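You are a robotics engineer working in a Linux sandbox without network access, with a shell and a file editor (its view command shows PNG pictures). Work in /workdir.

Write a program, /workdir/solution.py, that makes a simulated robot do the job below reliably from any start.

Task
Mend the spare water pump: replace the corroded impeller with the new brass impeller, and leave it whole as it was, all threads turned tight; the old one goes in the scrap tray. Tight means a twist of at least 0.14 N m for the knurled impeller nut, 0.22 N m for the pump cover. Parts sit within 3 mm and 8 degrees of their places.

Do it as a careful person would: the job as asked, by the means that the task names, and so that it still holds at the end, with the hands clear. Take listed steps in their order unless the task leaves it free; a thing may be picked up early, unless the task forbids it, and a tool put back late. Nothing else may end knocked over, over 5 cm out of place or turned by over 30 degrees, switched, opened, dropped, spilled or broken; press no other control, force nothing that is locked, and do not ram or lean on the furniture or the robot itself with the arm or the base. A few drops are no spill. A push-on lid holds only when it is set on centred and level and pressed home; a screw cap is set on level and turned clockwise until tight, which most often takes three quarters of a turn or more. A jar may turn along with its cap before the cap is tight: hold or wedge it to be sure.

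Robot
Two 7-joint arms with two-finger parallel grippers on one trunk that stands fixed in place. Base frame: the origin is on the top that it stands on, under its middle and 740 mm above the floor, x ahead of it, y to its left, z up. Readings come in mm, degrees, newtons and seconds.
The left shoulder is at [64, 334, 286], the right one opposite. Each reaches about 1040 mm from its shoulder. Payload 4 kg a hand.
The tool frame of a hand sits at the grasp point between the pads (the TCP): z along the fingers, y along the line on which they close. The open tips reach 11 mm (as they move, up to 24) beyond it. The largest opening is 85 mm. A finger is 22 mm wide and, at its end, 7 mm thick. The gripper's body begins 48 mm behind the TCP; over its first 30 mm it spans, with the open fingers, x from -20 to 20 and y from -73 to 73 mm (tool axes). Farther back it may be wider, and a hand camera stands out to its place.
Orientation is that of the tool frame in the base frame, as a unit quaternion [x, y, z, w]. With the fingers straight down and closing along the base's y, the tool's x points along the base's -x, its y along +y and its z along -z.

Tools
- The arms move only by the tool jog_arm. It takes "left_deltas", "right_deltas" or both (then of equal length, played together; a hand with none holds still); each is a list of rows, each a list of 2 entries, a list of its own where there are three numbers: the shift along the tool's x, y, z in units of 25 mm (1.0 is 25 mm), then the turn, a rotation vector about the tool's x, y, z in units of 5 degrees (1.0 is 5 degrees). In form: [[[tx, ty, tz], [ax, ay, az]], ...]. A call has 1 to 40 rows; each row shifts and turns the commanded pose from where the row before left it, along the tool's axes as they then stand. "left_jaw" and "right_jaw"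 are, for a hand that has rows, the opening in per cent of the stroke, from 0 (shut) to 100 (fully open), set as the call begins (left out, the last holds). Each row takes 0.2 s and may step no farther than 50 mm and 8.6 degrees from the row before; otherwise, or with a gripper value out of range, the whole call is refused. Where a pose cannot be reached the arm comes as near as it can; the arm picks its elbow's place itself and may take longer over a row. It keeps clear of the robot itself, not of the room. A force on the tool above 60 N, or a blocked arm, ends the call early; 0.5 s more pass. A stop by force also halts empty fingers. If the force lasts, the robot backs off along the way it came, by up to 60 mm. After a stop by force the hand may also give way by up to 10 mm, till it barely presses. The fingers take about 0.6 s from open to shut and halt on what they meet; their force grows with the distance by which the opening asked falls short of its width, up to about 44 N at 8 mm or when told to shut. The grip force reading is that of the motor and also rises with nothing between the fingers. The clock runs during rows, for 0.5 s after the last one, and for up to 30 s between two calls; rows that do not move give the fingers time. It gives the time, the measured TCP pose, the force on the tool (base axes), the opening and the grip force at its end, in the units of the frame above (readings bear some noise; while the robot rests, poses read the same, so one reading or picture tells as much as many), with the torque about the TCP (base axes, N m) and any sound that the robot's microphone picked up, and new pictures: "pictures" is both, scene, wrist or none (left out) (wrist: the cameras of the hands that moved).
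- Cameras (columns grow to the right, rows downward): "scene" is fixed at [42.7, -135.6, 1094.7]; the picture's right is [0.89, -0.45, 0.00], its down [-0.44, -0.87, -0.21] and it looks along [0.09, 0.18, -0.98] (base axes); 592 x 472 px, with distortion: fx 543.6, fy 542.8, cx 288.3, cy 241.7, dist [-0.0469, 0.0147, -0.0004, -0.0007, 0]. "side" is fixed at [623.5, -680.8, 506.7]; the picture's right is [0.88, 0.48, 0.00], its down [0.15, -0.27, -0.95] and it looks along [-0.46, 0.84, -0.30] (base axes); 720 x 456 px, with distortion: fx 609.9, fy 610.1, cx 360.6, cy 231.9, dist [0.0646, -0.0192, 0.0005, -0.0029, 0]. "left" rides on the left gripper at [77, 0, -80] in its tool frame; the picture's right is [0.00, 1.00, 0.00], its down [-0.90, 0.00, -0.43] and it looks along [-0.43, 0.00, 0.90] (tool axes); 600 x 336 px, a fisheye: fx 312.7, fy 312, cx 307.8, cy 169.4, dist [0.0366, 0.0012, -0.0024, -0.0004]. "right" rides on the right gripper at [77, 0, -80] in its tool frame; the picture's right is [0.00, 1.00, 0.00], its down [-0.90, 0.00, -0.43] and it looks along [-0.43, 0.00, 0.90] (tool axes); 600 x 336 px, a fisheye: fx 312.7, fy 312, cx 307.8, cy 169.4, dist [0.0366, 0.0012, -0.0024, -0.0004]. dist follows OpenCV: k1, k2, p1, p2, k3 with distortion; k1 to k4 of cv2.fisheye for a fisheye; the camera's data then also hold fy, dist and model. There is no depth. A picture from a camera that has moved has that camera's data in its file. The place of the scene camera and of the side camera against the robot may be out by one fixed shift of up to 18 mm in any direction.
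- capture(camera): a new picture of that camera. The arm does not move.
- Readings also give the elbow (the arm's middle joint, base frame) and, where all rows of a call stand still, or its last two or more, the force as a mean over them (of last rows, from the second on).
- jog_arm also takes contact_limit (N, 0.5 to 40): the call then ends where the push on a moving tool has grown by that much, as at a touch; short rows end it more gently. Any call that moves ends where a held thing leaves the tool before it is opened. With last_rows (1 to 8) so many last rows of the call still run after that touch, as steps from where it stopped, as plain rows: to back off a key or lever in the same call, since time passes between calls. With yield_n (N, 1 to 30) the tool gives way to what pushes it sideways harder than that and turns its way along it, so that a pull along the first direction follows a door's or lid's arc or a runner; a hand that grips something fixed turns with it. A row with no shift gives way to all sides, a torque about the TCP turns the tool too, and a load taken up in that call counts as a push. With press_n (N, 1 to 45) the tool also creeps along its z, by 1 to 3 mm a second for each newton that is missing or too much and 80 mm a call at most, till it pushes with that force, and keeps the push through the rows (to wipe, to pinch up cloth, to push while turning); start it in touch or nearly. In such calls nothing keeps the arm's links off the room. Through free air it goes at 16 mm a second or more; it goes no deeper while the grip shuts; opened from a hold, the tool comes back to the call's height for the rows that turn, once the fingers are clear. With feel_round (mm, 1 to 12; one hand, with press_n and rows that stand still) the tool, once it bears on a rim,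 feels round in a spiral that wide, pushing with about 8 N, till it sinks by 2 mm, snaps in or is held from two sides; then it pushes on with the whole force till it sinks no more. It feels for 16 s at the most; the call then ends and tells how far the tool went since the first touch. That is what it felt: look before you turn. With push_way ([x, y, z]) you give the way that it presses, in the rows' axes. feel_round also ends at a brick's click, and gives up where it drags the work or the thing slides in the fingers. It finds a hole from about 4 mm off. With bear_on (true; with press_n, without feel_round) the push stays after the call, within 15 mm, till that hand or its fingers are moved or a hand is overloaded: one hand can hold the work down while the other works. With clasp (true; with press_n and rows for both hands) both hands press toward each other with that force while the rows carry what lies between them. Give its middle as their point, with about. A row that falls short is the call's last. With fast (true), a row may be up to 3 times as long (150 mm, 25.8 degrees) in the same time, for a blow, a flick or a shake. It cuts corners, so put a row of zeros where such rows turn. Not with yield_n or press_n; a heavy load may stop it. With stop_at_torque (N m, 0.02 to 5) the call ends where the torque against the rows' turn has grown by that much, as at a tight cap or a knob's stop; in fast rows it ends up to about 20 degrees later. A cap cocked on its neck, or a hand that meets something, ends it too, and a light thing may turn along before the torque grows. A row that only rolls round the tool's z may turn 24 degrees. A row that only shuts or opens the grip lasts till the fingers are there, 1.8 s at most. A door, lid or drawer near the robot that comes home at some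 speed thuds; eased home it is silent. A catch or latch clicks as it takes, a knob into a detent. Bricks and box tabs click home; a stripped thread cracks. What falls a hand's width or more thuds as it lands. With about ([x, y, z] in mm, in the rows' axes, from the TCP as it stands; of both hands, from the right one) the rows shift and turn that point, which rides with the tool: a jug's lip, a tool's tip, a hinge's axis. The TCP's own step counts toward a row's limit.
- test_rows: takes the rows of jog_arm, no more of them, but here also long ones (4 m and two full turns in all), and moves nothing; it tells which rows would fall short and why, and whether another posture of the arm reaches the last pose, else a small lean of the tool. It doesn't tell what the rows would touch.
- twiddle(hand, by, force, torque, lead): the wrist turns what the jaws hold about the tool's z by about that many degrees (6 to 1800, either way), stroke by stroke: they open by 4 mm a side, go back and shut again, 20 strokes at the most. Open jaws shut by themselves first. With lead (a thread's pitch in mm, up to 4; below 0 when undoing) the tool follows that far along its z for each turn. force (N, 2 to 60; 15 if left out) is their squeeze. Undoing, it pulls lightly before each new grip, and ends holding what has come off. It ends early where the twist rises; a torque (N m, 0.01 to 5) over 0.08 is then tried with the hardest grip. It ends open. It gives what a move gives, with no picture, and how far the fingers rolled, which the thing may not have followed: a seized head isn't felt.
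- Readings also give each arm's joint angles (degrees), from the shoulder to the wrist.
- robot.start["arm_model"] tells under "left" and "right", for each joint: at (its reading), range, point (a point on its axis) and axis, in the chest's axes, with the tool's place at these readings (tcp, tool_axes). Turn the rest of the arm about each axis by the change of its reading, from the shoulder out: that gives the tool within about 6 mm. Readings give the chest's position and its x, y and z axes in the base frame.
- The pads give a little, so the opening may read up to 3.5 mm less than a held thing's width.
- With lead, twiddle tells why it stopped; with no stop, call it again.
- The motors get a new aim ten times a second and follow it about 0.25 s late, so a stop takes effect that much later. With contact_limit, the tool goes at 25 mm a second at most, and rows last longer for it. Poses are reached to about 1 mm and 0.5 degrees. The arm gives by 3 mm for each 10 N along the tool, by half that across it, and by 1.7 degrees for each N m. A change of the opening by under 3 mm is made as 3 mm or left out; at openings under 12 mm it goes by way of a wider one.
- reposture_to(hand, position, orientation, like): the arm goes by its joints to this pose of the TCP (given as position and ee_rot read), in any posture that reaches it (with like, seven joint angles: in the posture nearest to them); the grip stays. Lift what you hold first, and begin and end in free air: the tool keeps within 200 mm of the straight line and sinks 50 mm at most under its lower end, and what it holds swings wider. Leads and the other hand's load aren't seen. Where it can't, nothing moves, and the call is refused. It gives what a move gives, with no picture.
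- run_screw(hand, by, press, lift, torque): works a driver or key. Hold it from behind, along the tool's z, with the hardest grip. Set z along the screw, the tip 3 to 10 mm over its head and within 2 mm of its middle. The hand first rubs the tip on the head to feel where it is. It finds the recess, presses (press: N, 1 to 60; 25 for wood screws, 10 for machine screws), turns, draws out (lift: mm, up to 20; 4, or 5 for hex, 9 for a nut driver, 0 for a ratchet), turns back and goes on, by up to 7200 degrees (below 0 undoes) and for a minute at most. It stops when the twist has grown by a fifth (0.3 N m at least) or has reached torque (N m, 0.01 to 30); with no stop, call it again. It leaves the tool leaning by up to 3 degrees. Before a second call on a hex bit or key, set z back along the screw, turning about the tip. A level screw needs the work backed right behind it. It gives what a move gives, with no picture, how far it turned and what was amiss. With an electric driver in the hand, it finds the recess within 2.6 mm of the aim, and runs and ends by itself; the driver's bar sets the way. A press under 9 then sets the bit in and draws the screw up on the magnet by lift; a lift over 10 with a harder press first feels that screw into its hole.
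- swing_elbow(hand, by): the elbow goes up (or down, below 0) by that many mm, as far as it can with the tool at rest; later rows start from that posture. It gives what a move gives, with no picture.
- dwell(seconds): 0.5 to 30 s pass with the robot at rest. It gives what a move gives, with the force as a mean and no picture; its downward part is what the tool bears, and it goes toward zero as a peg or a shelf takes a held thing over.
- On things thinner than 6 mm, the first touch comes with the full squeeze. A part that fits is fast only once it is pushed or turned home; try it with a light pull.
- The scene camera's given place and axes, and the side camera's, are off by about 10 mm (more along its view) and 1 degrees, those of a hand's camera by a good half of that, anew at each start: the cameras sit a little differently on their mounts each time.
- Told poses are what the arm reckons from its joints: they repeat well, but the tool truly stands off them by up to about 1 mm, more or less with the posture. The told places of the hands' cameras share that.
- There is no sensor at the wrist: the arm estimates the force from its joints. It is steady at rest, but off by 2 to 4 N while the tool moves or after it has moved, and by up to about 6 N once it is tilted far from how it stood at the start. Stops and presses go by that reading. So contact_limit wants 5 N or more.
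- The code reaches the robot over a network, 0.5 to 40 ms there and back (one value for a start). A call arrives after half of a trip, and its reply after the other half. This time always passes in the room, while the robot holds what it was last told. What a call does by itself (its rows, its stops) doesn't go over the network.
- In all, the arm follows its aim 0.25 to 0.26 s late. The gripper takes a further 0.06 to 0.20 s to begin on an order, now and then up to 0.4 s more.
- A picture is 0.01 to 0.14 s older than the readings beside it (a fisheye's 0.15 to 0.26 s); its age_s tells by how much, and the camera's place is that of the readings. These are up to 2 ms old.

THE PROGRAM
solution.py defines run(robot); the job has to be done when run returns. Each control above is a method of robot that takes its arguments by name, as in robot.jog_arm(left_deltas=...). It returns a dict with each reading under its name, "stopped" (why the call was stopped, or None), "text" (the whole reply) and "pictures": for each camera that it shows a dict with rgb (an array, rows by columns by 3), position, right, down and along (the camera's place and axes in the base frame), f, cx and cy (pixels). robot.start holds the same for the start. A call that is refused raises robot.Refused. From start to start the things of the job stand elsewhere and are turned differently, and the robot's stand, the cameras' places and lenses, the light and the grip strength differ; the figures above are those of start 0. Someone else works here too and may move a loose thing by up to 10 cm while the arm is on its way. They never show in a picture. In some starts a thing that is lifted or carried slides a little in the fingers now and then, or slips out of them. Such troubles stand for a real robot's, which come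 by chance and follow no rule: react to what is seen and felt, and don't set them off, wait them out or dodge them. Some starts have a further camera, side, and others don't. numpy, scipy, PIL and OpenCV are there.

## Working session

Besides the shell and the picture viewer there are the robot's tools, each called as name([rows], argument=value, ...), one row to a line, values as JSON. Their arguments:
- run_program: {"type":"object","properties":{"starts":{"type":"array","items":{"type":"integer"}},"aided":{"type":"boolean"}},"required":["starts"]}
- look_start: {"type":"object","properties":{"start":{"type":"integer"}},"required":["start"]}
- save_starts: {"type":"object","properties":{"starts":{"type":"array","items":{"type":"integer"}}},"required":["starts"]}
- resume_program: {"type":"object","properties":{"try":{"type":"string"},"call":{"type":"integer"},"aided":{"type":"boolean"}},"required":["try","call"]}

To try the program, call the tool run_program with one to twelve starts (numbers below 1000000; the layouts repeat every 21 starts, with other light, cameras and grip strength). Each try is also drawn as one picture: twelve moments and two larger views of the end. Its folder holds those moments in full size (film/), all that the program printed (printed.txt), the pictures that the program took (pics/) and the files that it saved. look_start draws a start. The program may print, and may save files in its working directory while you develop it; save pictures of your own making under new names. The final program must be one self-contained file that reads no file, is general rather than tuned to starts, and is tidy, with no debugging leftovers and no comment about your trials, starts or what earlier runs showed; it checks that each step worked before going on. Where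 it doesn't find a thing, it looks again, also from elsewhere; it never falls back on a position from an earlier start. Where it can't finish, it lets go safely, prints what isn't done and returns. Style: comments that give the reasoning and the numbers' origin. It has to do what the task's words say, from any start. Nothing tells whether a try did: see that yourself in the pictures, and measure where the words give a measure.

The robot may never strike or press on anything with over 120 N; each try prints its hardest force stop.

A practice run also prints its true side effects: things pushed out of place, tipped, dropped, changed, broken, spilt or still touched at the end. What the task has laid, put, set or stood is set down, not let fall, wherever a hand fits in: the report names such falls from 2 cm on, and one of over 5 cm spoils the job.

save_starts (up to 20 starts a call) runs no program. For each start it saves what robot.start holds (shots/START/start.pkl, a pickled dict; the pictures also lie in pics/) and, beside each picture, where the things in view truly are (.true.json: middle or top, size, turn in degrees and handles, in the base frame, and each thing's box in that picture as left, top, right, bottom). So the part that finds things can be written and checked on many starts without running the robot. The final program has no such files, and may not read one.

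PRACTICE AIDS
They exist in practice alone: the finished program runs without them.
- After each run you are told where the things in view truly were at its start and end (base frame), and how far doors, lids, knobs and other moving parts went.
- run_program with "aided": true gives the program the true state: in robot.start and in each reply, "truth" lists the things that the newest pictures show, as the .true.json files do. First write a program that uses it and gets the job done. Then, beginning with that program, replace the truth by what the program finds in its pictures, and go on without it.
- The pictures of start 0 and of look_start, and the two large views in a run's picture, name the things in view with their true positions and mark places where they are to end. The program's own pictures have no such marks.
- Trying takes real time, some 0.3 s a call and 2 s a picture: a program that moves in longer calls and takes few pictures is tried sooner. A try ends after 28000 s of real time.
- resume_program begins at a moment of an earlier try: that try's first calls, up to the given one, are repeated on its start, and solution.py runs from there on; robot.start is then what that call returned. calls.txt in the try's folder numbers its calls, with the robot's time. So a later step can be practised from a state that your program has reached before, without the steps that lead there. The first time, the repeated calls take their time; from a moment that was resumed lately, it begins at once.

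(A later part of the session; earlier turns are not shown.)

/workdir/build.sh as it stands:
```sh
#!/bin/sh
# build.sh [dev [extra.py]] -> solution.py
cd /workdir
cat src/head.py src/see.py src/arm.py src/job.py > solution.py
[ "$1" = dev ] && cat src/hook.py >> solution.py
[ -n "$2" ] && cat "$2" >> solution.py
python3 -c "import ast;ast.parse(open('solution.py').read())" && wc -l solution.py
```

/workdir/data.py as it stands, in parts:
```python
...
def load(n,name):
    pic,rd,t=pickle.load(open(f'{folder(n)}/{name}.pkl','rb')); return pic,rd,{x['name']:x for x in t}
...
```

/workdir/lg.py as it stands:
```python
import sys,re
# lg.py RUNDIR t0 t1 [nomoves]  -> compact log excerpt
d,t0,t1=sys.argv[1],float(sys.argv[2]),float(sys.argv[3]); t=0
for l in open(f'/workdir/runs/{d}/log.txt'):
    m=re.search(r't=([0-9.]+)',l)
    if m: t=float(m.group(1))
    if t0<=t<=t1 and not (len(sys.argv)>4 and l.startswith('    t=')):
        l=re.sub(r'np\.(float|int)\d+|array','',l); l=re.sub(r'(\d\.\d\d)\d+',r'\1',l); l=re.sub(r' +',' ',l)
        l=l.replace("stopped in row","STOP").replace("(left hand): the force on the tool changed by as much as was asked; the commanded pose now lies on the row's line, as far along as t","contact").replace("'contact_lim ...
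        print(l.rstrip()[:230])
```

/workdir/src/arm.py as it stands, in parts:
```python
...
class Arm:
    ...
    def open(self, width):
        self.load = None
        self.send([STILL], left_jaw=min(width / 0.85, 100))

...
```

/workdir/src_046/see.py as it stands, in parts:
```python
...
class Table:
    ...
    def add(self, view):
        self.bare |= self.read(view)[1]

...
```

```bash
cd /workdir && python3 - <<'E'
import pickle, glob
for f in sorted(glob.glob('runs/056_start1003/look*.pkl')):
    d = pickle.load(open(f,'rb')); print(f[-11:], d[5]['t'], [t['centre'] for t in d[3] if t['name']=='leaflet'], d[2])
E
python3 lg.py 056_start1003 1310 1400 | grep -v "ROUTE\|LAY\|FIT" | cut -c1-230
```

```text
look001.pkl 1205.7 [[309.0, 13.0, 133.0]] (array([ 170. , -200. ,  330.1]), -15, 0)
look002.pkl 1210.8 [[309.0, 13.0, 133.0]] (array([ 95.        , -70.09618943, 330.3       ]), 75, 0)
look003.pkl 1217.1 [[309.0, 13.0, 133.0]] (array([-55.        , -70.09618943, 330.        ]), -60, 0)
look004.pkl 1223.1 [] (array([-130., -200.,  330.]), 30, 0)
look005.pkl 1228.6 [] (array([-149.91673605, -259.85567581,  330.        ]), np.float64(15.0), 0)
look006.pkl 1233.5 [] (array([ -65., -230.,  330.]), np.float64(0.0), 0)
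look007.pkl 1241.6 [] (array([-152.64297934, -189.43262589,  124.4       ]), np.float64(45.0), 38)
look008.pkl 1323.4 [[309.0, 13.0, 133.0]] (array([ 232.        , -313.09081643,  144.36445543]), np.float64(75.0), 0)
look009.pkl 1333.4 [[309.0, 13.0, 133.0]] (array([ 300.8       , -245.05388056,   94.72663341]), np.float64(65.99999999999999), 38)
look010.pkl 1358.5 [[309.0, 13.0, 133.0]] (array([ 283.81636587, -305.76149631,  129.70368493]), np.float64(-132.0), -38)
look011.pkl 1373.6 [[309.0, 13.0, 133.0]] (array([ 270.3445589, -330.9119616,  121.5      ]), np.float64(-42.0), 0)
look012.pkl 1399.6 [[274.0, -5.0, 133.0]] (array([  20., -200.,  255.]), np.float64(-15.0), 0)
look013.pkl 1401.7 [[274.0, -5.0, 133.0]] (array([  20., -200.,  255.]), np.float64(30.0), 0)
look014.pkl 1403.9 [[274.0, -5.0, 133.0]] (array([  20., -200.,  255.]), np.float64(75.0), 0)
look015.pkl 1411.9 [[274.0, -5.0, 133.0]] (array([ 189.60807998, -232.48392634,  330.        ]), np.float64(60.0), 0)
look016.pkl 1419.0 [[274.0, -5.0, 133.0]] (array([ 143.80838308, -263.28529955,  330.        ]), np.float64(0.0), 0)
look017.pkl 1428.0 [[274.0, -5.0, 133.0]] (array([ 170., -200.,  330.]), -15, 0)
look018.pkl 1435.9 [[274.0, -5.0, 133.0]] (array([  83.01543222, -288.28534131,  330.        ]), 75, 0)
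look019.pkl 1445.0 [[274.0, -5.0, 133.0]] (array([ 253.4031307 , -357.99766389,  121.5       ]), np.float64(48.0), 0)
 t=1313.6 n=21 p=[ 231.4 -313.1 145.2] d=[-0.7 -0. 0.8] yaw=75 F=[-1.5, 1.1, -3.2] Tz=0.09 w=4.8 g=28.2 J=[78, 58, 10, 43, -8, 80, -147] E=511.0
 TRUE (([ 279., -302., 105.]), 39.0, 140)
 t=1316.9 n=14 {cl: 7} p=[ 231.8 -313.2 90.6] d=[-0.3 -0.1 0.7] yaw=75 F=[-2.0, 0.9, -3.8] Tz=0.13 w=4.8 g=27.9 J=[79, 60, 10, 48, -9, 72, -146] E=493.9
 TRUE (([ 280., -302., 51.]), 39.0, 140)
 t=1319.5 n=10 {cl: 7} p=[ 232.2 -312.2 60.7] d=[0.1 0.9 8.8] yaw=75 F=[-1.5, -0.5, -2.3] Tz=0.01 w=4.8 g=27.2 J=[79, 62, 10, 50, -9, 69, -146] E=483.0 STOP 10 contact
 TRUE (([ 283., -303., 33.]), 36.0, 128)
 t=1320.8 n=3 {cl: 7} p=[ 231.7 -313.7 60. ] d=[-0.4 -0.6 8.1] yaw=75 F=[-1.4, -0.7, -1.8] Tz=0.03 w=4.4 g=27.4 STOP 3 contacth
 TRUE (([ 283., -302., 33.]), 36.0, 126)
 t=1321.8 n=1 {jaw: 21.17} p=[ 231.8 -313.7 60. ] d=[-0.3 -0.6 0. ] yaw=75 F=[-1.2, -0.4, -1.6] Tz=0.11 w=18.0 g=0.0
 TRUE (([ 278., -302., 32.]), 44.0, 125)
 t=1322.7 n=2 p=[ 231.4 -312.6 143.9] d=[-0.7 0.5 -0.5] yaw=75 F=[-1.0, 0.8, -1.5] Tz=0.0 w=18.0 g=0.1
 TRUE (([ 278., -302., 32.]), 44.0, 125)
>>>> spot:pump cover t=1323
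 t=1323.4 n=1 p=[ 231.4 -312.9 144. ] d=[-0.7 0.2 -0.4] yaw=75 F=[-0.8, 1.0, -1.0] Tz=-0.04 w=18.0 g=0.0
 TRUE (([ 278., -302., 32.]), 44.0, 125)
 LOOK 8
 PART True [ 275.7 -301.4] g0 tilt 126 yaw 66 False true (([ 278., -302., 32.]), 44.0, 125) cpu 0.1
 t=1327.2 n=11 p=[ 14.3 -181.8 256.5] d=[ 0. -0.5 -1.4] yaw=75 F=[-1.2, 0.3, -2.0] Tz=-0.03 w=18.0 g=0.0 J=[101, 30, 9, 76, -5, 74, -166] E=650.0
 TRUE (([ 278., -302., 32.]), 44.0, 125)
 = refit False
> refit:pump cover t=1327
>> pick:pump cover t=1327
 t=1329.4 n=1 {jaw: 80.82} p=[ 13.8 -181.9 256.2] d=[-0.5 -0.6 -1.7] yaw=75 F=[-0.5, -0.1, -1.7] Tz=0.01 w=69.3 g=0.0
 TRUE (([ 278., -302., 32.]), 44.0, 125)
 t=1332.7 n=14 p=[ 301.9 -245.1 93.9] d=[ 1.1 -0. -0.8] yaw=66 lean=38 F=[-0.9, 2.1, -0.8] Tz=0.18 w=69.3 g=0.1 J=[43, 48, -13, 92, -49, 32, -76] E=570.2
 TRUE (([ 278., -302., 32.]), 44.0, 125)
>>> spot:pump cover t=1333
 t=1333.4 n=1 p=[ 301.4 -244.8 94.3] d=[ 0.6 0.3 -0.4] yaw=66 lean=38 F=[-0.8, 2.1, -1.0] Tz=0.18 w=69.3 g=0.0
 TRUE (([ 278., -302., 32.]), 44.0, 125)
 LOOK 9
 PART True [ 277.8 -305.7] g0 tilt 126 yaw 63 False true (([ 278., -302., 32.]), 44.0, 125) cpu 0.1
 t=1334.3 n=1 p=[ 305.5 -251.6 94.7] d=[-0.3 -0.8 -0. ] yaw=63 lean=38 F=[-1.8, 1.2, -1.0] Tz=0.21 w=69.3 g=0.0
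 TRUE (([ 278., -302., 32.]), 44.0, 125)
 t=1338.6 n=19 {cl: 7} p=[ 285.3 -291.4 37.2] d=[-0.3 -0.9 -0.4] yaw=63 lean=38 F=[-0.7, -0.4, -1.7] Tz=0.17 w=69.3 g=0.0 J=[48, 57, -14, 84, -48, 30, -75] E=517.0
 TRUE (([ 278., -302., 32.]), 44.0, 125)
 t=1340.3 n=1 {jaw: 0} p=[ 286. -291.1 37.4] d=[ 0.4 -0.6 -0.2] yaw=63 lean=38 F=[-0.9, -0.4, -1.6] Tz=0.23 w=56.1 g=29.4
 TRUE (([ 281., -304., 32.]), 41.0, 125)
>> lay_aside:pump cover t=1340
 t=1342.9 n=5 p=[ 310.4 -223.3 125.1] d=[0. 0.1 0.1] yaw=66 lean=38 F=[-0.3, 0.5, -5.0] Tz=0.09 w=56.1 g=29.4
 TRUE (([ 306., -236., 120.]), 44.0, 125)
 t=1349.1 n=28 p=[ 284.7 -306.3 129.8] d=[ 0.9 -0.5 0.1] yaw=-132 lean=-38 F=[-0.3, 0.9, -3.5] Tz=0.18 w=56.1 g=29.3 J=[32, 65, -55, 67, 15, 50, 66] E=466.9
 TRUE (([ 285., -307., 114.]), 68.0, 49)
 t=1352.6 n=15 {cl: 7} p=[ 255.1 -338.5 89.8] d=[ 1.2 0.4 -0.8] yaw=-132 lean=-38 F=[-1.5, 0.1, -3.0] Tz=0.15 w=56.1 g=29.9 J=[37, 69, -53, 65, 16, 46, 64] E=440.9
 TRUE (([ 255., -339., 74.]), 68.0, 49)
 t=1354.8 n=10 {cl: 7} p=[ 254.5 -339.4 70.1] d=[ 0.6 -0.5 17.5] yaw=-132 lean=-38 F=[-1.1, 0.2, -3.8] Tz=0.05 w=56.1 g=30.3 J=[38, 71, -52, 65, 17, 44, 65] E=429.9 STOP 8 contacth
 TRUE (([ 254., -339., 54.]), 68.0, 49)
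 t=1355.9 n=5 {cl: 7} p=[ 254.9 -339.4 70.1] d=[ 1. -0.5 17.5] yaw=-132 lean=-38 F=[-0.6, 0.6, -3.9] Tz=0.04 w=56.1 g=29.9 STOP 3 contacth
 TRUE (([ 255., -339., 54.]), 68.0, 50)
 t=1356.9 n=1 {jaw: 80.82} p=[ 254.9 -339.6 70.3] d=[ 1. -0.7 0.2] yaw=-132 lean=-38 F=[-0.3, 0.9, -1.8] Tz=0.01 w=68.9 g=0.0
 TRUE (([ 271., -329., 29.]), 66.0, 0)
 t=1357.8 n=2 p=[ 283.9 -305.4 129.4] d=[ 0.1 0.4 -0.3] yaw=-132 lean=-38 F=[-1.1, -0.4, -1.0] Tz=0.01 w=68.9 g=0.0
 TRUE (([ 271., -329., 29.]), 66.0, 0)
>>>> spot:pump cover t=1358
 t=1358.5 n=1 p=[ 284.3 -305.8 129.7] d=[ 0.5 -0. -0. ] yaw=-132 lean=-38 F=[-1.0, -0.2, -0.4] Tz=0.03 w=68.9 g=0.0
 TRUE (([ 271., -329., 29.]), 66.0, 0)
 LOOK 10
 PART True [ 270.3 -330.9] g0 tilt 0 yaw -132 False true (([ 271., -329., 29.]), 66.0, 0) cpu 0.1
 t=1367.0 n=39 p=[ 19.6 -199.6 247.6] d=[-0.4 0.4 -0.9] yaw=66 F=[0.6, 1.2, -1.2] Tz=0.06 w=68.9 g=0.2 J=[99, 33, 8, 73, -4, 75, -157] E=640.2
 TRUE (([ 271., -329., 29.]), 66.0, 0)
 = refit False
> refit:pump cover t=1367
>> pick:pump cover t=1367
 t=1367.9 n=1 {jaw: 80.82} p=[ 19.5 -199.7 247.4] d=[-0.5 0.3 -1.1] yaw=66 F=[0.6, 1.1, -1.5] Tz=0.06 w=68.9 g=0.0
 TRUE (([ 271., -329., 29.]), 66.0, 0)
 t=1372.8 n=17 p=[ 270.6 -330.5 121.1] d=[ 0.3 0.4 -0.4] yaw=-42 F=[-1.7, -0.1, -1.4] Tz=0.19 w=68.9 g=0.0 J=[64, 69, -40, 31, 37, 87, -41] E=442.8
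 TRUE (([ 271., -329., 29.]), 66.0, 0)
>>> spot:pump cover t=1373
 t=1373.6 n=1 p=[ 270.1 -330.5 121.6] d=[-0.2 0.4 0.1] yaw=-42 F=[-1.8, -0.2, -1.4] Tz=0.19 w=68.9 g=0.0
 TRUE (([ 271., -329., 29.]), 66.0, 0)
 LOOK 11
 PART True [ 270.9 -330.1] g0 tilt 0 yaw -132 False true (([ 271., -329., 29.]), 66.0, 0) cpu 0.1
 t=1374.5 n=1 p=[ 271.2 -330.5 121.3] d=[ 0.3 -0.4 -0.2] yaw=-42 F=[-2.1, -0.2, -1.3] Tz=0.14 w=68.9 g=0.1
 TRUE (([ 271., -329., 29.]), 66.0, 0)
 t=1378.8 n=19 {cl: 7} p=[ 270.8 -330.2 49.1] d=[-0.1 -0.1 0.1] yaw=-42 F=[-0.6, 1.3, 0.1] Tz=0.06 w=68.9 g=0.0 J=[62, 73, -41, 37, 40, 79, -44] E=415.0
 TRUE (([ 271., -329., 29.]), 66.0, 0)
 t=1380.4 n=1 {jaw: 0} p=[ 271.3 -330. 49.5] d=[0.4 0.1 0.5] yaw=-42 F=[-0.7, 2.1, -0.1] Tz=-0.01 w=55.2 g=29.5
 TRUE (([ 271., -329., 29.]), 65.0, 0)
>> seat:pump cover t=1380
 t=1382.1 n=23 p=[ 269.8 -331.5 147.3] d=[ 249.8 -131.5 -87.7] yaw=-15 F=[-0.7, 0.3, -1.8] Tz=-0.06 w=0.0 g=23.6 J=[65, 68, -40, 28, 37, 90, -40] E=449.8 STOP 5 (left hand): the held thing left the tool; the commanded pose is now 
 TRUE (([ 253., -358., 29.]), 59.0, 0)
 !! seat Slip('the pump cover slipped from the fingers')
 !! refit Slip('the pump cover slipped from the fingers')
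 t=1383.1 n=1 {jaw: 16.47} p=[ 270.2 -331.3 147.4] d=[0.4 0.2 0.1] yaw=-42 F=[-0.7, 0.4, -1.7] Tz=-0.06 w=14.1 g=0.0
 TRUE (([ 253., -358., 29.]), 59.0, 0)
 t=1392.3 n=10 p=[ 19.9 -199.3 235.5] d=[-0.1 0.7 0.5] yaw=-15 F=[-1.3, 1.4, -1.6] Tz=-0.05 w=14.1 g=0.0 J=[62, 61, -90, 72, 62, 99, -121] E=493.0
 TRUE (([ 253., -358., 29.]), 59.0, 0)
> recover:pump cover t=1396
 t=1396.6 n=1 p=[ 20. -199.3 239.4] d=[ 0. 0.7 -0.6] yaw=-15 F=[-1.5, 1.3, -1.7] Tz=-0.08 w=14.1 g=0.0
 TRUE (([ 253., -358., 29.]), 59.0, 0)
 t=1398.1 n=1 {jaw: 100.0} p=[ 20.2 -200. 240.2] d=[0.2 0. 0.2] yaw=-15 F=[-1.1, 1.7, -1.1] Tz=-0.12 w=85.1 g=0.0
 TRUE (([ 253., -358., 29.]), 59.0, 0)
 t=1398.9 n=1 p=[ 20.3 -199.4 255.5] d=[0.3 0.6 0.5] yaw=-15 F=[-0.7, 1.1, -1.5] Tz=-0.16 w=85.1 g=0.0
 TRUE (([ 253., -358., 29.]), 59.0, 0)
 t=1399.6 n=1 p=[ 20.3 -199.6 255.1] d=[0.3 0.4 0.1] yaw=-15 F=[-0.6, 1.2, -1.5] Tz=-0.16 w=85.1 g=0.0
 TRUE (([ 253., -358., 29.]), 59.0, 0)
 LOOK 12
```

```bash
cd /workdir && cat > t52.py <<'E'
import pickle, glob, sys, numpy as np
mine = {'pump cover','diffuser ring','knurled impeller nut','corroded impeller','new brass impeller'}
for run in sorted(sum((glob.glob('runs/'+g) for g in sys.argv[1:]), [])):
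    last = {}; tl = 0
    for f in sorted(glob.glob(run+'/look*.pkl')):
        d = pickle.load(open(f,'rb'))
        if len(d) < 6 or not d[3]: continue
        seen=set()
        for t in d[3]:
            n = t['name']
            if n in mine or 'centre' not in t or n in seen: continue
            seen.add(n); c = np.array(t['centre'])
            if n in last and 5 < np.linalg.norm(c - last[n][0]) : print(run[5:], n, last[n][0], last[n][1], '->', c, t.get('yaw'), 't', last[n][2], d[5]['t'])
            last[n] = c, t.get('yaw'), d[5]['t']
E
python3 t52.py '038*' '039*' '044*' '045*' '047*' '05*' | head -50
```

```text
039_start214 leaflet [295.  70. 133.] 17.0 -> [286.  96. 133.] 13.0 t 1135.0 1166.5
044_start256 leaflet [294.  67. 133.] 18.0 -> [301.  74. 133.] 18.0 t 357.8 395.4
044_start262 leaflet [-195.   61.  133.] 96.0 -> [-233.   64.  133.] 88.0 t 1550.0 1595.8
051_start1003 scrap tray [ 211. -179.   11.] 0.0 -> [ 220. -178.   11.] -2.0 t 1385.2 1410.9
056_start1003 leaflet [309.  13. 133.] -7.0 -> [274.  -5. 133.] -7.0 t 1373.6 1399.6
```

```bash
cd /workdir && python3 lg.py 039_start214 1134 1167 | grep -v "ROUTE\|LAY\|FIT" | cut -c1-220 | tail -32; echo; python3 lg.py 044_start262 1549 1596 | grep -v "ROUTE\|LAY\|FIT" | cut -c1-220 | tail -32; echo;  python3 lg.py 044_start256 357 396 | grep -v "ROUTE\|LAY\|FIT" | cut -c1-220 | tail -30
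```

```text
 t=1134.3 n=6 p=[ 19.1 -199.4 255.2] d=[-0.9 0.5 0.2] yaw=75 F=[-0.4, -1.3, 0.2] Tz=0.07 w=66.3 g=0.0
 t=1135.0 n=1 p=[ 19.1 -199.5 255.3] d=[-0.9 0.4 0.3] yaw=75 F=[-0.3, -1.1, 0.3] Tz=0.07 w=66.3 g=0.1
 LOOK 100
 = search_head [(0.40, ([ 25.9, -188.3]), ([-0.2, 0.1, 1. ]), 156), (0.35, ([ 34. , -188.1]), ([0.3, 0. , 1. ]), 156)]
 PART None [299.3 -46.1] g0 tilt 128 yaw 152 False true (([299., -45., 16.]), 127.0, 129) cpu 38.6
 t=1144.9 n=1 {jaw: 77.64} p=[ 19.1 -199.5 255.3] d=[-0.6 0.4 0.3] yaw=75 F=[-0.4, -1.2, 0.2] Tz=0.07 w=66.3 g=0.1
 t=1165.8 n=16 {cl: 12} p=[268.5 -25. 74.8] d=[-1.9 5.4 1.2] yaw=-28 lean=-38 F=[-2.1, -0.7, 2.6] Tz=0.08 w=66.3 g=0.0 J=[44, 50, -54, 138, 108, 71, -153] E=560.0
>>> spot:brass impeller t=1166
 t=1166.5 n=1 p=[268.2 -24.9 75.2] d=[-2.2 5.5 1.6] yaw=-28 lean=-38 F=[-2.0, -0.2, 2.5] Tz=0.05 w=66.3 g=0.1
 LOOK 101
 PART True [298.1 -46.1] g0 tilt 128 yaw 162 False true (([299., -45., 16.]), 127.0, 129) cpu 0.1

 t=1549.3 n=6 p=[ -0.8 -129.1 329.4] d=[-1. 0.9 -0.6] yaw=38 F=[0.0, 0.7, -2.8] Tz=0.1 w=85.2 g=0.0
 t=1550.0 n=1 p=[ -0.4 -129.1 329.4] d=[-0.6 0.9 -0.6] yaw=38 F=[0.0, 0.7, -2.7] Tz=0.12 w=85.2 g=0.0
 LOOK 104
 t=1556.8 n=6 p=[ 150.9 -130.8 255.1] d=[ 0.7 -0.8 0.1] yaw=38 F=[-1.8, 1.0, -3.4] Tz=0.1 w=85.2 g=0.0
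 t=1558.3 n=5 p=[ 195.6 -226.9 330.6] d=[-0.8 -0.2 0.6] yaw=38 F=[-0.5, 0.9, -2.4] Tz=0.19 w=85.2 g=0.0
 t=1559.0 n=1 p=[ 195.3 -226.8 330.5] d=[-1.1 -0.1 0.5] yaw=38 F=[-0.4, 1.0, -2.5] Tz=0.16 w=85.2 g=0.1
 LOOK 105
 t=1568.2 n=5 p=[ 150.1 -129.9 254.9] d=[-0.1 0.1 -0.1] yaw=38 F=[2.0, 1.6, -2.6] Tz=0.02 w=85.2 g=0.0
 PART None [-92.4 -7.3] g0 tilt 90 yaw 81 False true (([ 310., -147., 10.]), 160.0, 90) WRONG cpu 44.2
 PART None [-92.4 -7.3] g0 tilt 90 yaw 81 False true (([ 310., -147., 10.]), 160.0, 90) WRONG cpu 77.8
 t=1572.0 n=1 {jaw: 42.35} p=[ 150.3 -130.1 255.4] d=[ 0.1 -0.1 0.4] yaw=38 F=[1.9, 1.6, -2.7] Tz=0.02 w=35.7 g=0.0
 t=1595.1 n=20 {cl: 12} p=[-105.2 -18.2 61.5] d=[ 1.8 -0.3 -0.9] yaw=-144 lean=20 F=[0.5, 1.5, -2.5] Tz=0.05 w=35.7 g=0.0 J=[85, 64, -67, 98, 56, 84, -26] E=475.2
>>> spot:impeller nut t=1595
 t=1595.8 n=1 p=[-105.2 -18.1 61.3] d=[ 1.8 -0.2 -1.1] yaw=-144 lean=20 F=[0.5, 1.7, -2.5] Tz=0.04 w=35.7 g=0.1
 LOOK 106
 PART False [-92.4 -7.3] g0 tilt 90 yaw 81 False true (([ 310., -147., 10.]), 160.0, 90) cpu 1.1

 !! lay_aside Blocked('the arm did not get where it was sent (out of reach)')
 !! put_aside Blocked('the arm did not get where it was sent (out of reach)')
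 t=363.9 n=2 p=[ 77.4 -217. 212.5] d=[ 57.4 -17.5 0. ] yaw=30 F=[-0.6, -0.3, -0.7] Tz=-0.09 w=34.4 g=0.0
 REACH left hand out of reach, approached as far as the arm can: row 1 (row 1: the arm would meet the other arm; short by 29.0 mm and 0.0 degrees)
 t=365.5 n=5 p=[ 77.4 -217.1 212.6] d=[ 57.4 -17.6 0.1] yaw=30 F=[-0.6, -0.4, -0.9] Tz=-0.1 w=34.4 g=0.0
 t=370.2 n=7 p=[ 19.6 -199. 213. ] d=[-0.4 0.5 0.5] yaw=30 F=[-0.8, -0.6, 0.3] Tz=-0.26 w=34.4 g=0.0 J=[62, 57, -78, 75, 55, 89, -162] E=522.0
> put_aside:impeller nut t=370
>> pick:impeller nut t=370
 t=371.0 n=1 {jaw: 40.58} p=[ 20.1 -199.5 212.9] d=[0.1 0. 0.4] yaw=30 F=[-0.3, -0.6, 0.2] Tz=-0.27 w=34.4 g=0.0
 t=377.5 n=23 p=[ 281.6 -285.9 91.3] d=[-0.5 -7.7 28.8] yaw=-150 F=[-1.5, -0.2, -0.9] Tz=-0.02 w=34.4 g=0.1 J=[49, 78, -84, 53, 78, 92, 50] E=380.1 STOP 23 (left hand): the arm was blocked (upper arm on something outside
 !! pick Blocked('the arm did not get where it was sent (STOP 23 (left hand): the arm was blocked (upper arm on something outside); the commanded pose is now the measured one)')
 !! put_aside Blocked('the arm did not get where it was sent (STOP 23 (left hand): the arm was blocked (upper arm on something outside); the commanded pose is now the measured one)')
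 t=382.0 n=20 p=[ 19.5 -200. 212.9] d=[-0.5 -0.5 0.4] yaw=-15 F=[-0.5, -0.7, 1.2] Tz=-0.1 w=34.4 g=0.0 J=[63, 51, -67, 75, 46, 83, -112] E=557.0
> put_aside:impeller nut t=385
>> pick:impeller nut t=385
 t=385.6 n=1 {jaw: 40.58} p=[ 19.9 -199.7 212.6] d=[-0.1 -0.2 0.1] yaw=-15 F=[-0.4, 0.6, 0.4] Tz=-0.12 w=34.4 g=0.1
 t=387.3 n=11 p=[ 76.6 -205.9 212.4] d=[-205.5 72.3 149.9] yaw=-15 F=[-1.9, 0.1, 0.7] Tz=-0.17 w=34.4 g=0.0 J=[84, 35, -6, 75, 4, 70, -76] E=629.9
 REACH left hand out of reach, approached as far as the arm can: row 2 (row 2: the arm would meet the other arm; short by 21.0 mm and 0.0 degrees)
 t=388.8 n=5 p=[ 76.7 -206. 212.5] d=[-205.4 72.2 150. ] yaw=-15 F=[-1.9, 0.1, 0.7] Tz=-0.16 w=34.4 g=0.0
 !! pick Blocked('the arm did not get where it was sent (out of reach)')
 !! put_aside Blocked('the arm did not get where it was sent (out of reach)')
 t=389.7 n=2 p=[ 20.2 -199.5 212.8] d=[0.2 0. 0.3] yaw=-15 F=[-1.0, -0.4, -0.7] Tz=-0.1 w=34.4 g=0.0
> put_aside:impeller nut t=390
>> pick:impeller nut t=390
 t=390.6 n=1 {jaw: 40.58} p=[ 20.6 -199.7 212.9] d=[ 0.6 -0.2 0.4] yaw=-15 F=[-1.6, -0.1, -0.4] Tz=-0.12 w=34.4 g=0.0
 t=394.7 n=15 p=[ 283.4 -279.1 62.7] d=[ 1.3 -0.9 0.2] yaw=75 F=[-1.3, 0.3, 1.1] Tz=-0.19 w=34.4 g=0.1 J=[82, 62, 33, 56, -30, 70, -129] E=483.0
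>>> spot:impeller nut t=395
 t=395.4 n=1 p=[ 283.1 -278.8 63. ] d=[ 1. -0.6 0.5] yaw=75 F=[-1.4, -0.3, 0.7] Tz=-0.17 w=34.4 g=0.1
 LOOK 19
 PART True [ 281. -277.6] g0 tilt 0 yaw -60 False true (([ 282., -279., 7.]), 53.0, 0) cpu 1.0
```

```bash
cd /workdir && awk 'length>120{print FILENAME": "FNR}' src/{head,see,arm,job}.py; cp -r src src_057; ./build.sh dev
```

```text
1739 solution.py
```

run_program(starts=[278,279,280,281,282,283,284,285,286,287,288,289], aided=true)

```text
start 278: the program ran to its end; ended at 1095 s after 706 calls; force stops 0; side effects: none; picture: runs/057_start278/film.png
truly, at the start (base frame, mm): new brass impeller middle [287.0, -67.0, 12.0], turned 85.0 degrees; pump cover middle [150.0, -130.0, 169.0], turned 90.0 degrees; scrap tray top [130.0, 60.0, 4.0], turned 0.0 degrees
truly, at the end (base frame, mm): new brass impeller middle [150.0, -130.0, 140.0], turned -2.0 degrees; pump cover middle [150.0, -130.0, 169.0], turned 175.0 degrees; corroded impeller middle [132.0, 60.0, 16.0], turned 52.0 degrees; scrap tray top [130.0, 67.0, 4.0], turned 1.0 degrees; scrap tray middle [130.0, 67.0, 11.0], turned 91.0 degrees; leaflet middle [-213.0, -16.0, 133.0], turned 84.0 degrees
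Looking again: the pump cover slipped from the fingers.
Looking again: the impeller nut slipped from the fingers.
Looking again: the corroded impeller slipped from the fingers.
Looking again: the impeller nut slipped from the fingers.
The impeller nut is tight: 0.37 N m.
Looking again: the pump cover slipped from the fingers.
The pump cover is tight: 1.08 N m.
The pump is mended.
t=1095 | {'reach': 114, 'look': 68} | t=355 thud | t=497 thud | t=846 FALSE spot:diffuser ri | t=945 thud

start 279: the program ran to its end; ended at 831 s after 749 calls; force stops 0; side effects: none; picture: runs/057_start279/film.png
truly, at the start (base frame, mm): new brass impeller middle [185.0, -283.0, 12.0], turned -2.0 degrees; pump cover middle [20.0, -200.0, 169.0], turned 0.0 degrees; scrap tray top [210.0, -180.0, 4.0], turned -90.0 degrees; leaflet middle [322.0, 116.0, 133.0], turned -8.0 degrees; yoke middle [386.0, -195.0, 19.0], turned 0.0 degrees; small enamel cup middle [490.0, -230.0, 17.0], turned 0.0 degrees; feed auger middle [465.0, -324.0, 24.0], turned 0.0 degrees; grinding ring middle [608.0, -327.0, 37.0], turned 0.0 degrees; scrap tray middle [210.0, -180.0, 11.0], turned 0.0 degrees
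truly, at the end (base frame, mm): new brass impeller middle [20.0, -200.0, 140.0], turned 1.0 degrees; pump cover middle [20.0, -200.0, 169.0], turned -1.0 degrees; corroded impeller middle [209.0, -178.0, 16.0], turned 1.0 degrees; scrap tray top [210.0, -180.0, 4.0], turned -90.0 degrees; scrap tray middle [210.0, -180.0, 11.0], turned 0.0 degrees
The impeller nut is tight: 0.42 N m.
The pump cover is tight: 0.92 N m.
The pump is mended.
t=831 | {'reach': 105, 'look': 33}

start 280: the program ran to its end; ended at 1094 s after 1281 calls; force stops 0; side effects: none; picture: runs/057_start280/film.png
truly, at the start (base frame, mm): new brass impeller middle [238.0, 94.0, 12.0], turned 66.0 degrees; pump cover middle [150.0, -130.0, 169.0], turned 90.0 degrees; scrap tray top [130.0, 60.0, 4.0], turned 0.0 degrees
truly, at the end (base frame, mm): new brass impeller middle [150.0, -130.0, 140.0], turned -89.0 degrees; pump cover middle [150.0, -130.0, 169.0], turned 176.0 degrees; corroded impeller middle [138.0, 58.0, 16.0], turned 135.0 degrees; scrap tray top [130.0, 60.0, 4.0], turned 0.0 degrees; scrap tray middle [130.0, 60.0, 11.0], turned 90.0 degrees; leaflet middle [-177.0, 48.0, 133.0], turned 94.0 degrees
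Looking again: the impeller nut slipped from the fingers.
Trying another way: the arm did not get where it was sent (out of reach).
The impeller nut is tight: 0.43 N m.
The pump cover is tight: 0.89 N m.
The pump is mended.
t=1094 | {'reach': 677, 'look': 52} | t=329 thud | t=525 feel brass im z=169.3 | t=529 rock brass im z=168.4 | t=544 WRONG spot:brass imp | t=552 WRONG spot:brass imp | t=596 feel impeller z=178.2 | t=616 WRONG spot:impeller  | t=625 WRONG spot:impeller

start 281: the program ran to its end; ended at 711 s after 533 calls; force stops 0; side effects: none; picture: runs/057_start281/film.png
truly, at the start (base frame, mm): new brass impeller middle [249.0, -111.0, 12.0], turned 66.0 degrees; pump cover middle [150.0, -130.0, 169.0], turned 90.0 degrees; scrap tray top [130.0, 60.0, 4.0], turned 0.0 degrees
truly, at the end (base frame, mm): new brass impeller middle [150.0, -130.0, 140.0], turned 89.0 degrees; pump cover middle [150.0, -130.0, 169.0], turned 179.0 degrees; corroded impeller middle [133.0, 58.0, 16.0], turned 46.0 degrees; scrap tray top [130.0, 60.0, 4.0], turned 0.0 degrees; scrap tray middle [130.0, 60.0, 11.0], turned 90.0 degrees; leaflet middle [-173.0, 37.0, 133.0], turned 86.0 degrees
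The impeller nut is tight: 0.32 N m.
The pump cover is tight: 0.84 N m.
The pump is mended.
t=711 | {'reach': 98, 'look': 36}

start 282: the program ran to its end; ended at 828 s after 812 calls; force stops 0; side effects: none; picture: runs/057_start282/film.png
truly, at the start (base frame, mm): new brass impeller middle [164.0, -346.0, 12.0], turned 19.0 degrees; pump cover middle [20.0, -200.0, 169.0], turned 0.0 degrees; scrap tray top [210.0, -180.0, 4.0], turned -90.0 degrees; leaflet middle [314.0, 72.0, 133.0], turned -9.0 degrees; feed auger middle [465.0, -324.0, 24.0], turned 0.0 degrees; grinding ring middle [608.0, -327.0, 37.0], turned 0.0 degrees
truly, at the end (base frame, mm): new brass impeller middle [20.0, -200.0, 140.0], turned 0.0 degrees; pump cover middle [20.0, -200.0, 169.0], turned -46.0 degrees; corroded impeller middle [209.0, -181.0, 16.0], turned 0.0 degrees; scrap tray top [210.0, -180.0, 4.0], turned -90.0 degrees; scrap tray middle [210.0, -180.0, 11.0], turned 0.0 degrees
The impeller nut is tight: 0.50 N m.
The pump cover is tight: 1.03 N m.
The pump is mended.
t=828 | {'reach': 165, 'look': 35}

start 283: the program ran to its end; ended at 834 s after 592 calls; force stops 0; side effects: none; picture: runs/057_start283/film.png
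truly, at the start (base frame, mm): new brass impeller middle [238.0, 23.0, 12.0], turned 123.0 degrees; pump cover middle [150.0, -130.0, 169.0], turned 90.0 degrees; scrap tray top [130.0, 60.0, 4.0], turned 0.0 degrees
truly, at the end (base frame, mm): new brass impeller middle [150.0, -130.0, 140.0], turned 86.0 degrees; pump cover middle [150.0, -130.0, 169.0], turned 88.0 degrees; corroded impeller middle [131.0, 57.0, 16.0], turned 42.0 degrees; scrap tray top [130.0, 60.0, 4.0], turned 0.0 degrees; scrap tray middle [130.0, 60.0, 11.0], turned 90.0 degrees
Looking again: the impeller nut slipped from the fingers.
The impeller nut is tight: 0.39 N m.
The pump cover is tight: 1.03 N m.
The pump is mended.
t=834 | {'reach': 105, 'look': 43} | t=399 feel brass im z=184.9 | t=403 rock brass im z=173.0

start 284: the program ran to its end; ended at 683 s after 512 calls; force stops 0; side effects: none; picture: runs/057_start284/film.png
truly, at the start (base frame, mm): new brass impeller middle [224.0, 84.0, 12.0], turned 94.0 degrees; pump cover middle [150.0, -130.0, 169.0], turned 90.0 degrees; scrap tray top [130.0, 60.0, 4.0], turned 0.0 degrees; feed auger middle [274.0, 315.0, 24.0], turned 90.0 degrees; scrap tray middle [130.0, 60.0, 11.0], turned 90.0 degrees
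truly, at the end (base frame, mm): new brass impeller middle [150.0, -130.0, 140.0], turned 2.0 degrees; pump cover middle [150.0, -130.0, 169.0], turned 179.0 degrees; corroded impeller middle [132.0, 58.0, 16.0], turned 136.0 degrees; scrap tray top [130.0, 60.0, 4.0], turned 0.0 degrees; scrap tray middle [130.0, 60.0, 11.0], turned 90.0 degrees; leaflet middle [-188.0, -20.0, 133.0], turned 91.0 degrees
The impeller nut is tight: 0.42 N m.
The pump cover is tight: 0.90 N m.
The pump is mended.
t=683 | {'reach': 95, 'look': 34}

start 285: the program ran to its end; ended at 681 s after 512 calls; force stops 0; side effects: none; picture: runs/057_start285/film.png
truly, at the start (base frame, mm): new brass impeller middle [266.0, -10.0, 12.0], turned 86.0 degrees; pump cover middle [150.0, -130.0, 169.0], turned 90.0 degrees; scrap tray top [130.0, 60.0, 4.0], turned 0.0 degrees
truly, at the end (base frame, mm): new brass impeller middle [150.0, -130.0, 140.0], turned 0.0 degrees; pump cover middle [150.0, -130.0, 169.0], turned 179.0 degrees; corroded impeller middle [133.0, 58.0, 16.0], turned 135.0 degrees; scrap tray top [130.0, 60.0, 4.0], turned 0.0 degrees; scrap tray middle [130.0, 60.0, 11.0], turned 90.0 degrees; leaflet middle [-201.0, 12.0, 133.0], turned 88.0 degrees
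The impeller nut is tight: 0.29 N m.
The pump cover is tight: 0.99 N m.
The pump is mended.
t=681 | {'reach': 95, 'look': 34}

start 286: the program ran to its end; ended at 667 s after 512 calls; force stops 0; side effects: none; picture: runs/057_start286/film.png
truly, at the start (base frame, mm): new brass impeller middle [232.0, 53.0, 12.0], turned 76.0 degrees; pump cover middle [150.0, -130.0, 169.0], turned 90.0 degrees; scrap tray top [130.0, 60.0, 4.0], turned 0.0 degrees
truly, at the end (base frame, mm): new brass impeller middle [150.0, -130.0, 140.0], turned 179.0 degrees; pump cover middle [150.0, -130.0, 169.0], turned 179.0 degrees; corroded impeller middle [132.0, 58.0, 16.0], turned 45.0 degrees; scrap tray top [130.0, 60.0, 4.0], turned 0.0 degrees; scrap tray middle [130.0, 60.0, 11.0], turned 90.0 degrees
The impeller nut is tight: 0.32 N m.
The pump cover is tight: 1.01 N m.
The pump is mended.
t=667 | {'reach': 95, 'look': 34}

start 287: the program ran to its end; ended at 830 s after 577 calls; force stops 0; side effects: none; picture: runs/057_start287/film.png
truly, at the start (base frame, mm): new brass impeller middle [255.0, -9.0, 12.0], turned 95.0 degrees; pump cover middle [150.0, -130.0, 169.0], turned 90.0 degrees; scrap tray top [130.0, 60.0, 4.0], turned 0.0 degrees
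truly, at the end (base frame, mm): new brass impeller middle [150.0, -130.0, 140.0], turned 0.0 degrees; pump cover middle [150.0, -130.0, 169.0], turned 175.0 degrees; corroded impeller middle [139.0, 57.0, 16.0], turned 135.0 degrees; scrap tray top [130.0, 60.0, 4.0], turned 0.0 degrees; scrap tray middle [130.0, 60.0, 11.0], turned 90.0 degrees
The impeller nut is tight: 0.47 N m.
Looking again: the pump cover slipped from the fingers.
The pump cover is tight: 1.10 N m.
The pump is mended.
t=830 | {'reach': 101, 'look': 46} | t=397 FALSE spot:brass impel

start 288: the program ran to its end; ended at 1455 s after 3221 calls; force stops 0; side effects: wp diffuser on the floor; picture: runs/057_start288/film.png
truly, at the start (base frame, mm): new brass impeller middle [249.0, -19.0, 12.0], turned 101.0 degrees; pump cover middle [150.0, -130.0, 169.0], turned 90.0 degrees; scrap tray top [130.0, 60.0, 4.0], turned 0.0 degrees
truly, at the end (base frame, mm): new brass impeller middle [249.0, -19.0, 12.0], turned 101.0 degrees; knurled impeller nut middle [150.0, -130.0, 159.0], turned 90.0 degrees; pump cover middle [261.0, -280.0, 29.0], turned 178.0 degrees; corroded impeller middle [150.0, -130.0, 140.0], turned 90.0 degrees; scrap tray top [130.0, 60.0, 4.0], turned 0.0 degrees; leaflet middle [-241.0, 101.0, 133.0], turned 79.0 degrees; scrap tray middle [130.0, 60.0, 11.0], turned 90.0 degrees; yoke middle [145.0, 236.0, 19.0], turned 90.0 degrees; small enamel cup middle [180.0, 340.0, 17.0], turned 90.0 degrees
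Looking again: the diffuser ring slipped from the fingers.
Looking again: the fingers missed the diffuser ring.
Looking again: the fingers missed the diffuser ring.
Looking again: the fingers missed the diffuser ring.
Trying another way: the arm did not get where it was sent (stopped in row 27 (left hand): the force on the tool changed by as much as was asked; the commanded pose now lies on the row's line, as far along as the tool got).
Trying another way: the arm did not get where it was sent (out of reach).
Looking again: the fingers missed the diffuser ring.
Stopped: the arm finds no way back to the pump. Not done: lift out the diffuser ring; unscrew the nut; find the shaft; put the corroded impeller in the scrap tray; fit the brass impeller; screw the nut tight; put the diffuser ring back; screw the cover tight; see that the corroded impeller is still in the tray; lift the hand clear.
The hand could not be cleared: the arm finds no way back to the pump.
t=1452 | {'reach': 2738, 'look': 101} | t=197 thud | t=198 thud, thud | t=310 WRONG find_part:diff | t=436 WRONG find_part:diff | t=570 WRONG find_part:diff | t=685 WRONG find_part:diff | t=813 WRONG find_part:diff | t=937 WRONG find_part:diff | t=1086 WRONG find_part:diff | t=1209 WRONG find_part:diff | t=1321 WRONG spot:diffuser  | t=1360 WRONG spot:diffuser  | t=1398 WRONG spot:diffuser

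start 289: the program ran to its end; ended at 815 s after 739 calls; force stops 0; side effects: none; picture: runs/057_start289/film.png
truly, at the start (base frame, mm): new brass impeller middle [174.0, -321.0, 12.0], turned -37.0 degrees; pump cover middle [20.0, -200.0, 169.0], turned 0.0 degrees; scrap tray top [210.0, -180.0, 4.0], turned -90.0 degrees; leaflet middle [309.0, 13.0, 133.0], turned -7.0 degrees; yoke middle [386.0, -195.0, 19.0], turned 0.0 degrees; small enamel cup middle [490.0, -230.0, 17.0], turned 0.0 degrees; feed auger middle [465.0, -324.0, 24.0], turned 0.0 degrees
truly, at the end (base frame, mm): new brass impeller middle [20.0, -200.0, 140.0], turned 0.0 degrees; pump cover middle [20.0, -200.0, 169.0], turned -45.0 degrees; corroded impeller middle [210.0, -179.0, 16.0], turned 0.0 degrees; scrap tray top [210.0, -180.0, 4.0], turned -90.0 degrees; scrap tray middle [210.0, -180.0, 11.0], turned 0.0 degrees; leaflet middle [309.0, 13.0, 133.0], turned -7.0 degrees
The impeller nut is tight: 0.44 N m.
The pump cover is tight: 0.88 N m.
The pump is mended.
t=815 | {'reach': 113, 'look': 32}
```

```bash
cd /workdir; python3 lg.py 057_start288 183 202 | cut -c1-250; grep "PART\|!!" runs/057_start288/log.txt | cut -c1-200 | sed -n 1,70p
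```

```text
>>>> spot:pump cover t=183
 t=183.6 n=1 p=[ 261.1 -280.3 121.5] d=[0.1 0.1 0. ] yaw=-52 F=[-1.6, 0.3, -0.4] Tz=-0.2 w=68.8 g=0.1
 LOOK 19
 FIT 0.81 (([ 261. , -280.4]), ([0., 0., 1.]), 0)
 PART True [ 260.8 -279.8] g0 tilt 0 yaw -98 False true (([ 261., -280., 29.]), 178.0, 0) cpu 0.1
 t=186.1 n=8 p=[ 150.2 -129. 235.1] d=[0.1 1.1 0.1] yaw=-52 F=[-1.6, -1.3, -1.1] Tz=-0.1 w=68.8 g=0.0 J=[77, 25, -2, 88, 1, 67, -27] E=667.1
 LAY (([ 261. , -280.4]), 0, 0) True tests {'ok': 2}
 = put_aside False
> put_aside:pump cover t=186
 = put_aside True
> put_aside:diffuser ring t=186
>> take_out:diffuser ring t=186
 t=187.0 n=1 {jaw: 65.76} p=[ 150.2 -128.9 234.7] d=[ 0.1 1.2 -0.3] yaw=-52 F=[-1.6, -1.5, -1.2] Tz=-0.06 w=55.7 g=0.0
 t=188.6 n=5 p=[ 150.2 -128.9 239.8] d=[ 0.1 1.2 -0.2] yaw=-90 F=[0.4, -0.4, -0.3] Tz=-0.09 w=55.7 g=0.0
 t=189.3 n=1 p=[ 150.2 -128.8 239.8] d=[ 0.1 1.3 -0.2] yaw=-90 F=[0.4, -0.5, -0.3] Tz=-0.08 w=55.7 g=0.0
 t=190.0 n=1 p=[ 150. -129.9 205.6] d=[-0.1 0.2 -0.4] yaw=-90 F=[0.2, -3.1, 1.8] Tz=0.05 w=55.7 g=0.1
 t=192.1 n=8 {cl: 7} p=[ 150. -130.1 175.3] d=[-0.1 -0. -0.7] yaw=-90 F=[-0.7, -1.5, -0.5] Tz=0.07 w=55.7 g=0.1 J=[72, 29, -9, 94, 6, 57, 6] E=653.1
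 t=193.7 n=1 {jaw: 0} p=[ 150.4 -130.2 175.4] d=[ 0.3 -0.1 -0.6] yaw=-90 F=[-0.9, -1.6, -0.5] Tz=0.04 w=40.0 g=37.3
 t=195.7 n=7 {cl: 14} p=[ 150.3 -130.3 210. ] d=[ 0.2 -0.2 0. ] yaw=-90 F=[0.5, -1.1, -0.8] Tz=-0.07 w=40.0 g=36.7 J=[72, 27, -10, 90, 5, 63, 7] E=661.0
>> lay_aside:diffuser ring t=196
 ROUTE [261. 79.6] slant 0 (0, 41.9, 4, (([261. , 79.6, 96. ]), (-90.0), (0.0))) tests {'ok': 1}
 t=197.1 n=18 p=[191.7 -52. 221.6] d=[ -69.3 -131.6 125.6] yaw=-90 F=[-0.4, -1.5, 0.7] Tz=0.04 w=3.8 g=2.8 J=[63, 18, -10, 101, 4, 60, 16] E=685.1 STOP 5 (left hand): the held thing left the tool; the commanded pose is now the mea
 !! lay Slip('the diffuser ring slipped from the fingers')
 !! lay_aside Slip('the diffuser ring slipped from the fingers')
 !! put_aside Slip('the diffuser ring slipped from the fingers')
 t=198.2 n=1 {jaw: 20.94} p=[191.7 -51.7 221.6] d=[0. 0.3 0. ] yaw=-90 F=[-1.1, -1.2, 0.5] Tz=0.02 w=17.9 g=0.1 heard: thud, thud
 t=199.2 n=2 p=[ 149.9 -130. 222. ] d=[-0.2 0.1 0. ] yaw=-90 F=[0.3, 0.1, 0.2] Tz=-0.05 w=17.9 g=0.0
> recover:diffuser ring t=199
 t=199.9 n=1 p=[ 149.8 -129.8 240.6] d=[-0.3 0.3 0.6] yaw=-90 F=[-2.0, -0.6, 0.3] Tz=-0.07 w=17.9 g=0.0
 t=201.2 n=1 {jaw: 100.0} p=[ 149.8 -129.9 240.3] d=[-0.3 0.2 0.3] yaw=-90 F=[-2.2, -0.3, 0.3] Tz=-0.08 w=85.1 g=0.0
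    PART True [ 260.8 -279.8] g0 tilt 0 yaw -98 False true (array([ 261., -280.,   29.]), 178.0, 0)  cpu 0.1
    !! lay Slip('the diffuser ring slipped from the fingers')
    !! lay_aside Slip('the diffuser ring slipped from the fingers')
    !! put_aside Slip('the diffuser ring slipped from the fingers')
    PART None [ 11.9 -12. ] g0 tilt 120 yaw -77 False true (array([ 575., -292., -715.]), 25.0, 121) WRONG cpu 30.2
    PART None [ 11.9 -12. ] g0 tilt 120 yaw -77 False true (array([ 575., -292., -715.]), 25.0, 121) WRONG cpu 37.7
    PART None [ 150.1 -132.7] g152 tilt 0 yaw -77 False true (array([ 575., -292., -715.]), 25.0, 121) WRONG cpu 30.5
    PART None [ 150.1 -132.7] g152 tilt 0 yaw -77 False true (array([ 575., -292., -715.]), 25.0, 121) WRONG cpu 37.9
    !! fish Slip('the fingers missed the diffuser ring')
    !! pick Slip('the fingers missed the diffuser ring')
    !! put_aside Slip('the fingers missed the diffuser ring')
    PART None [104.6 -96.7] g7.0 tilt 120 yaw 160 False true (array([ 575., -292., -715.]), 25.0, 121) WRONG cpu 36.6
    PART None [104.6 -96.7] g7.0 tilt 120 yaw 160 False true (array([ 575., -292., -715.]), 25.0, 121) WRONG cpu 44.7
    PART None [ 152.8 -130.1] g152 tilt 0 yaw 160 False true (array([ 575., -292., -715.]), 25.0, 121) WRONG cpu 29.7
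    PART None [ 152.8 -130.1] g152 tilt 0 yaw 160 False true (array([ 575., -292., -715.]), 25.0, 121) WRONG cpu 38.4
    !! fish Slip('the fingers missed the diffuser ring')
    !! pick Slip('the fingers missed the diffuser ring')
    !! put_aside Slip('the fingers missed the diffuser ring')
    PART None [-63.9  -3.8] g0 tilt 120 yaw -80 False true (array([ 575., -292., -715.]), 25.0, 121) WRONG cpu 33.4
    PART None [-63.9  -3.8] g0 tilt 120 yaw -80 False true (array([ 575., -292., -715.]), 25.0, 121) WRONG cpu 42.7
    PART None [ 206.9 -125.6] g7.0 tilt 75 yaw -172 False true (array([ 575., -292., -715.]), 25.0, 121) WRONG cpu 35.0
    PART None [ 206.9 -125.6] g7.0 tilt 75 yaw -172 False true (array([ 575., -292., -715.]), 25.0, 121) WRONG cpu 44.5
    !! fish Slip('the fingers missed the diffuser ring')
    !! pick Slip('the fingers missed the diffuser ring')
    !! put_aside Slip('the fingers missed the diffuser ring')
    PART None [ 27.8 -40.8] g0 tilt 120 yaw -60 False true (array([ 575., -292., -715.]), 25.0, 121) WRONG cpu 36.7
    PART None [ 27.8 -40.8] g0 tilt 120 yaw -60 False true (array([ 575., -292., -715.]), 25.0, 121) WRONG cpu 45.5
    PART None [-74.4 -11.6] g0 tilt 120 yaw -95 False true (array([ 575., -292., -715.]), 25.0, 121) WRONG cpu 35.7
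    PART None [-74.4 -11.6] g0 tilt 120 yaw -95 False true (array([ 575., -292., -715.]), 25.0, 121) WRONG cpu 43.5
    !! pick Blocked("the arm did not get where it was sent (stopped in row 27 (left hand): the force on the tool changed by as much as was asked; the commanded pose now lies on the row's line, as far 
    !! put_aside Blocked("the arm did not get where it was sent (stopped in row 27 (left hand): the force on the tool changed by as much as was asked; the commanded pose now lies on the row's line, as
    !! pick Blocked('the arm did not get where it was sent (out of reach)')
    !! put_aside Blocked('the arm did not get where it was sent (out of reach)')
    PART True [-56.9   5.9] g0 tilt 180 yaw -95 False true (array([ 575., -292., -715.]), 25.0, 121) WRONG cpu 0.1
    PART True [-66.4 -10. ] g0 tilt 180 yaw -95 False true (array([ 575., -292., -715.]), 25.0, 121) WRONG cpu 0.1
    PART True [-64.8   4.3] g0 tilt 180 yaw -95 False true (array([ 575., -292., -715.]), 25.0, 121) WRONG cpu 0.1
    !! fish Slip('the fingers missed the diffuser ring')
    !! pick Slip('the fingers missed the diffuser ring')
    !! put_aside Slip('the fingers missed the diffuser ring')
    !! let_go Trouble('the arm finds no way back to the pump')
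```

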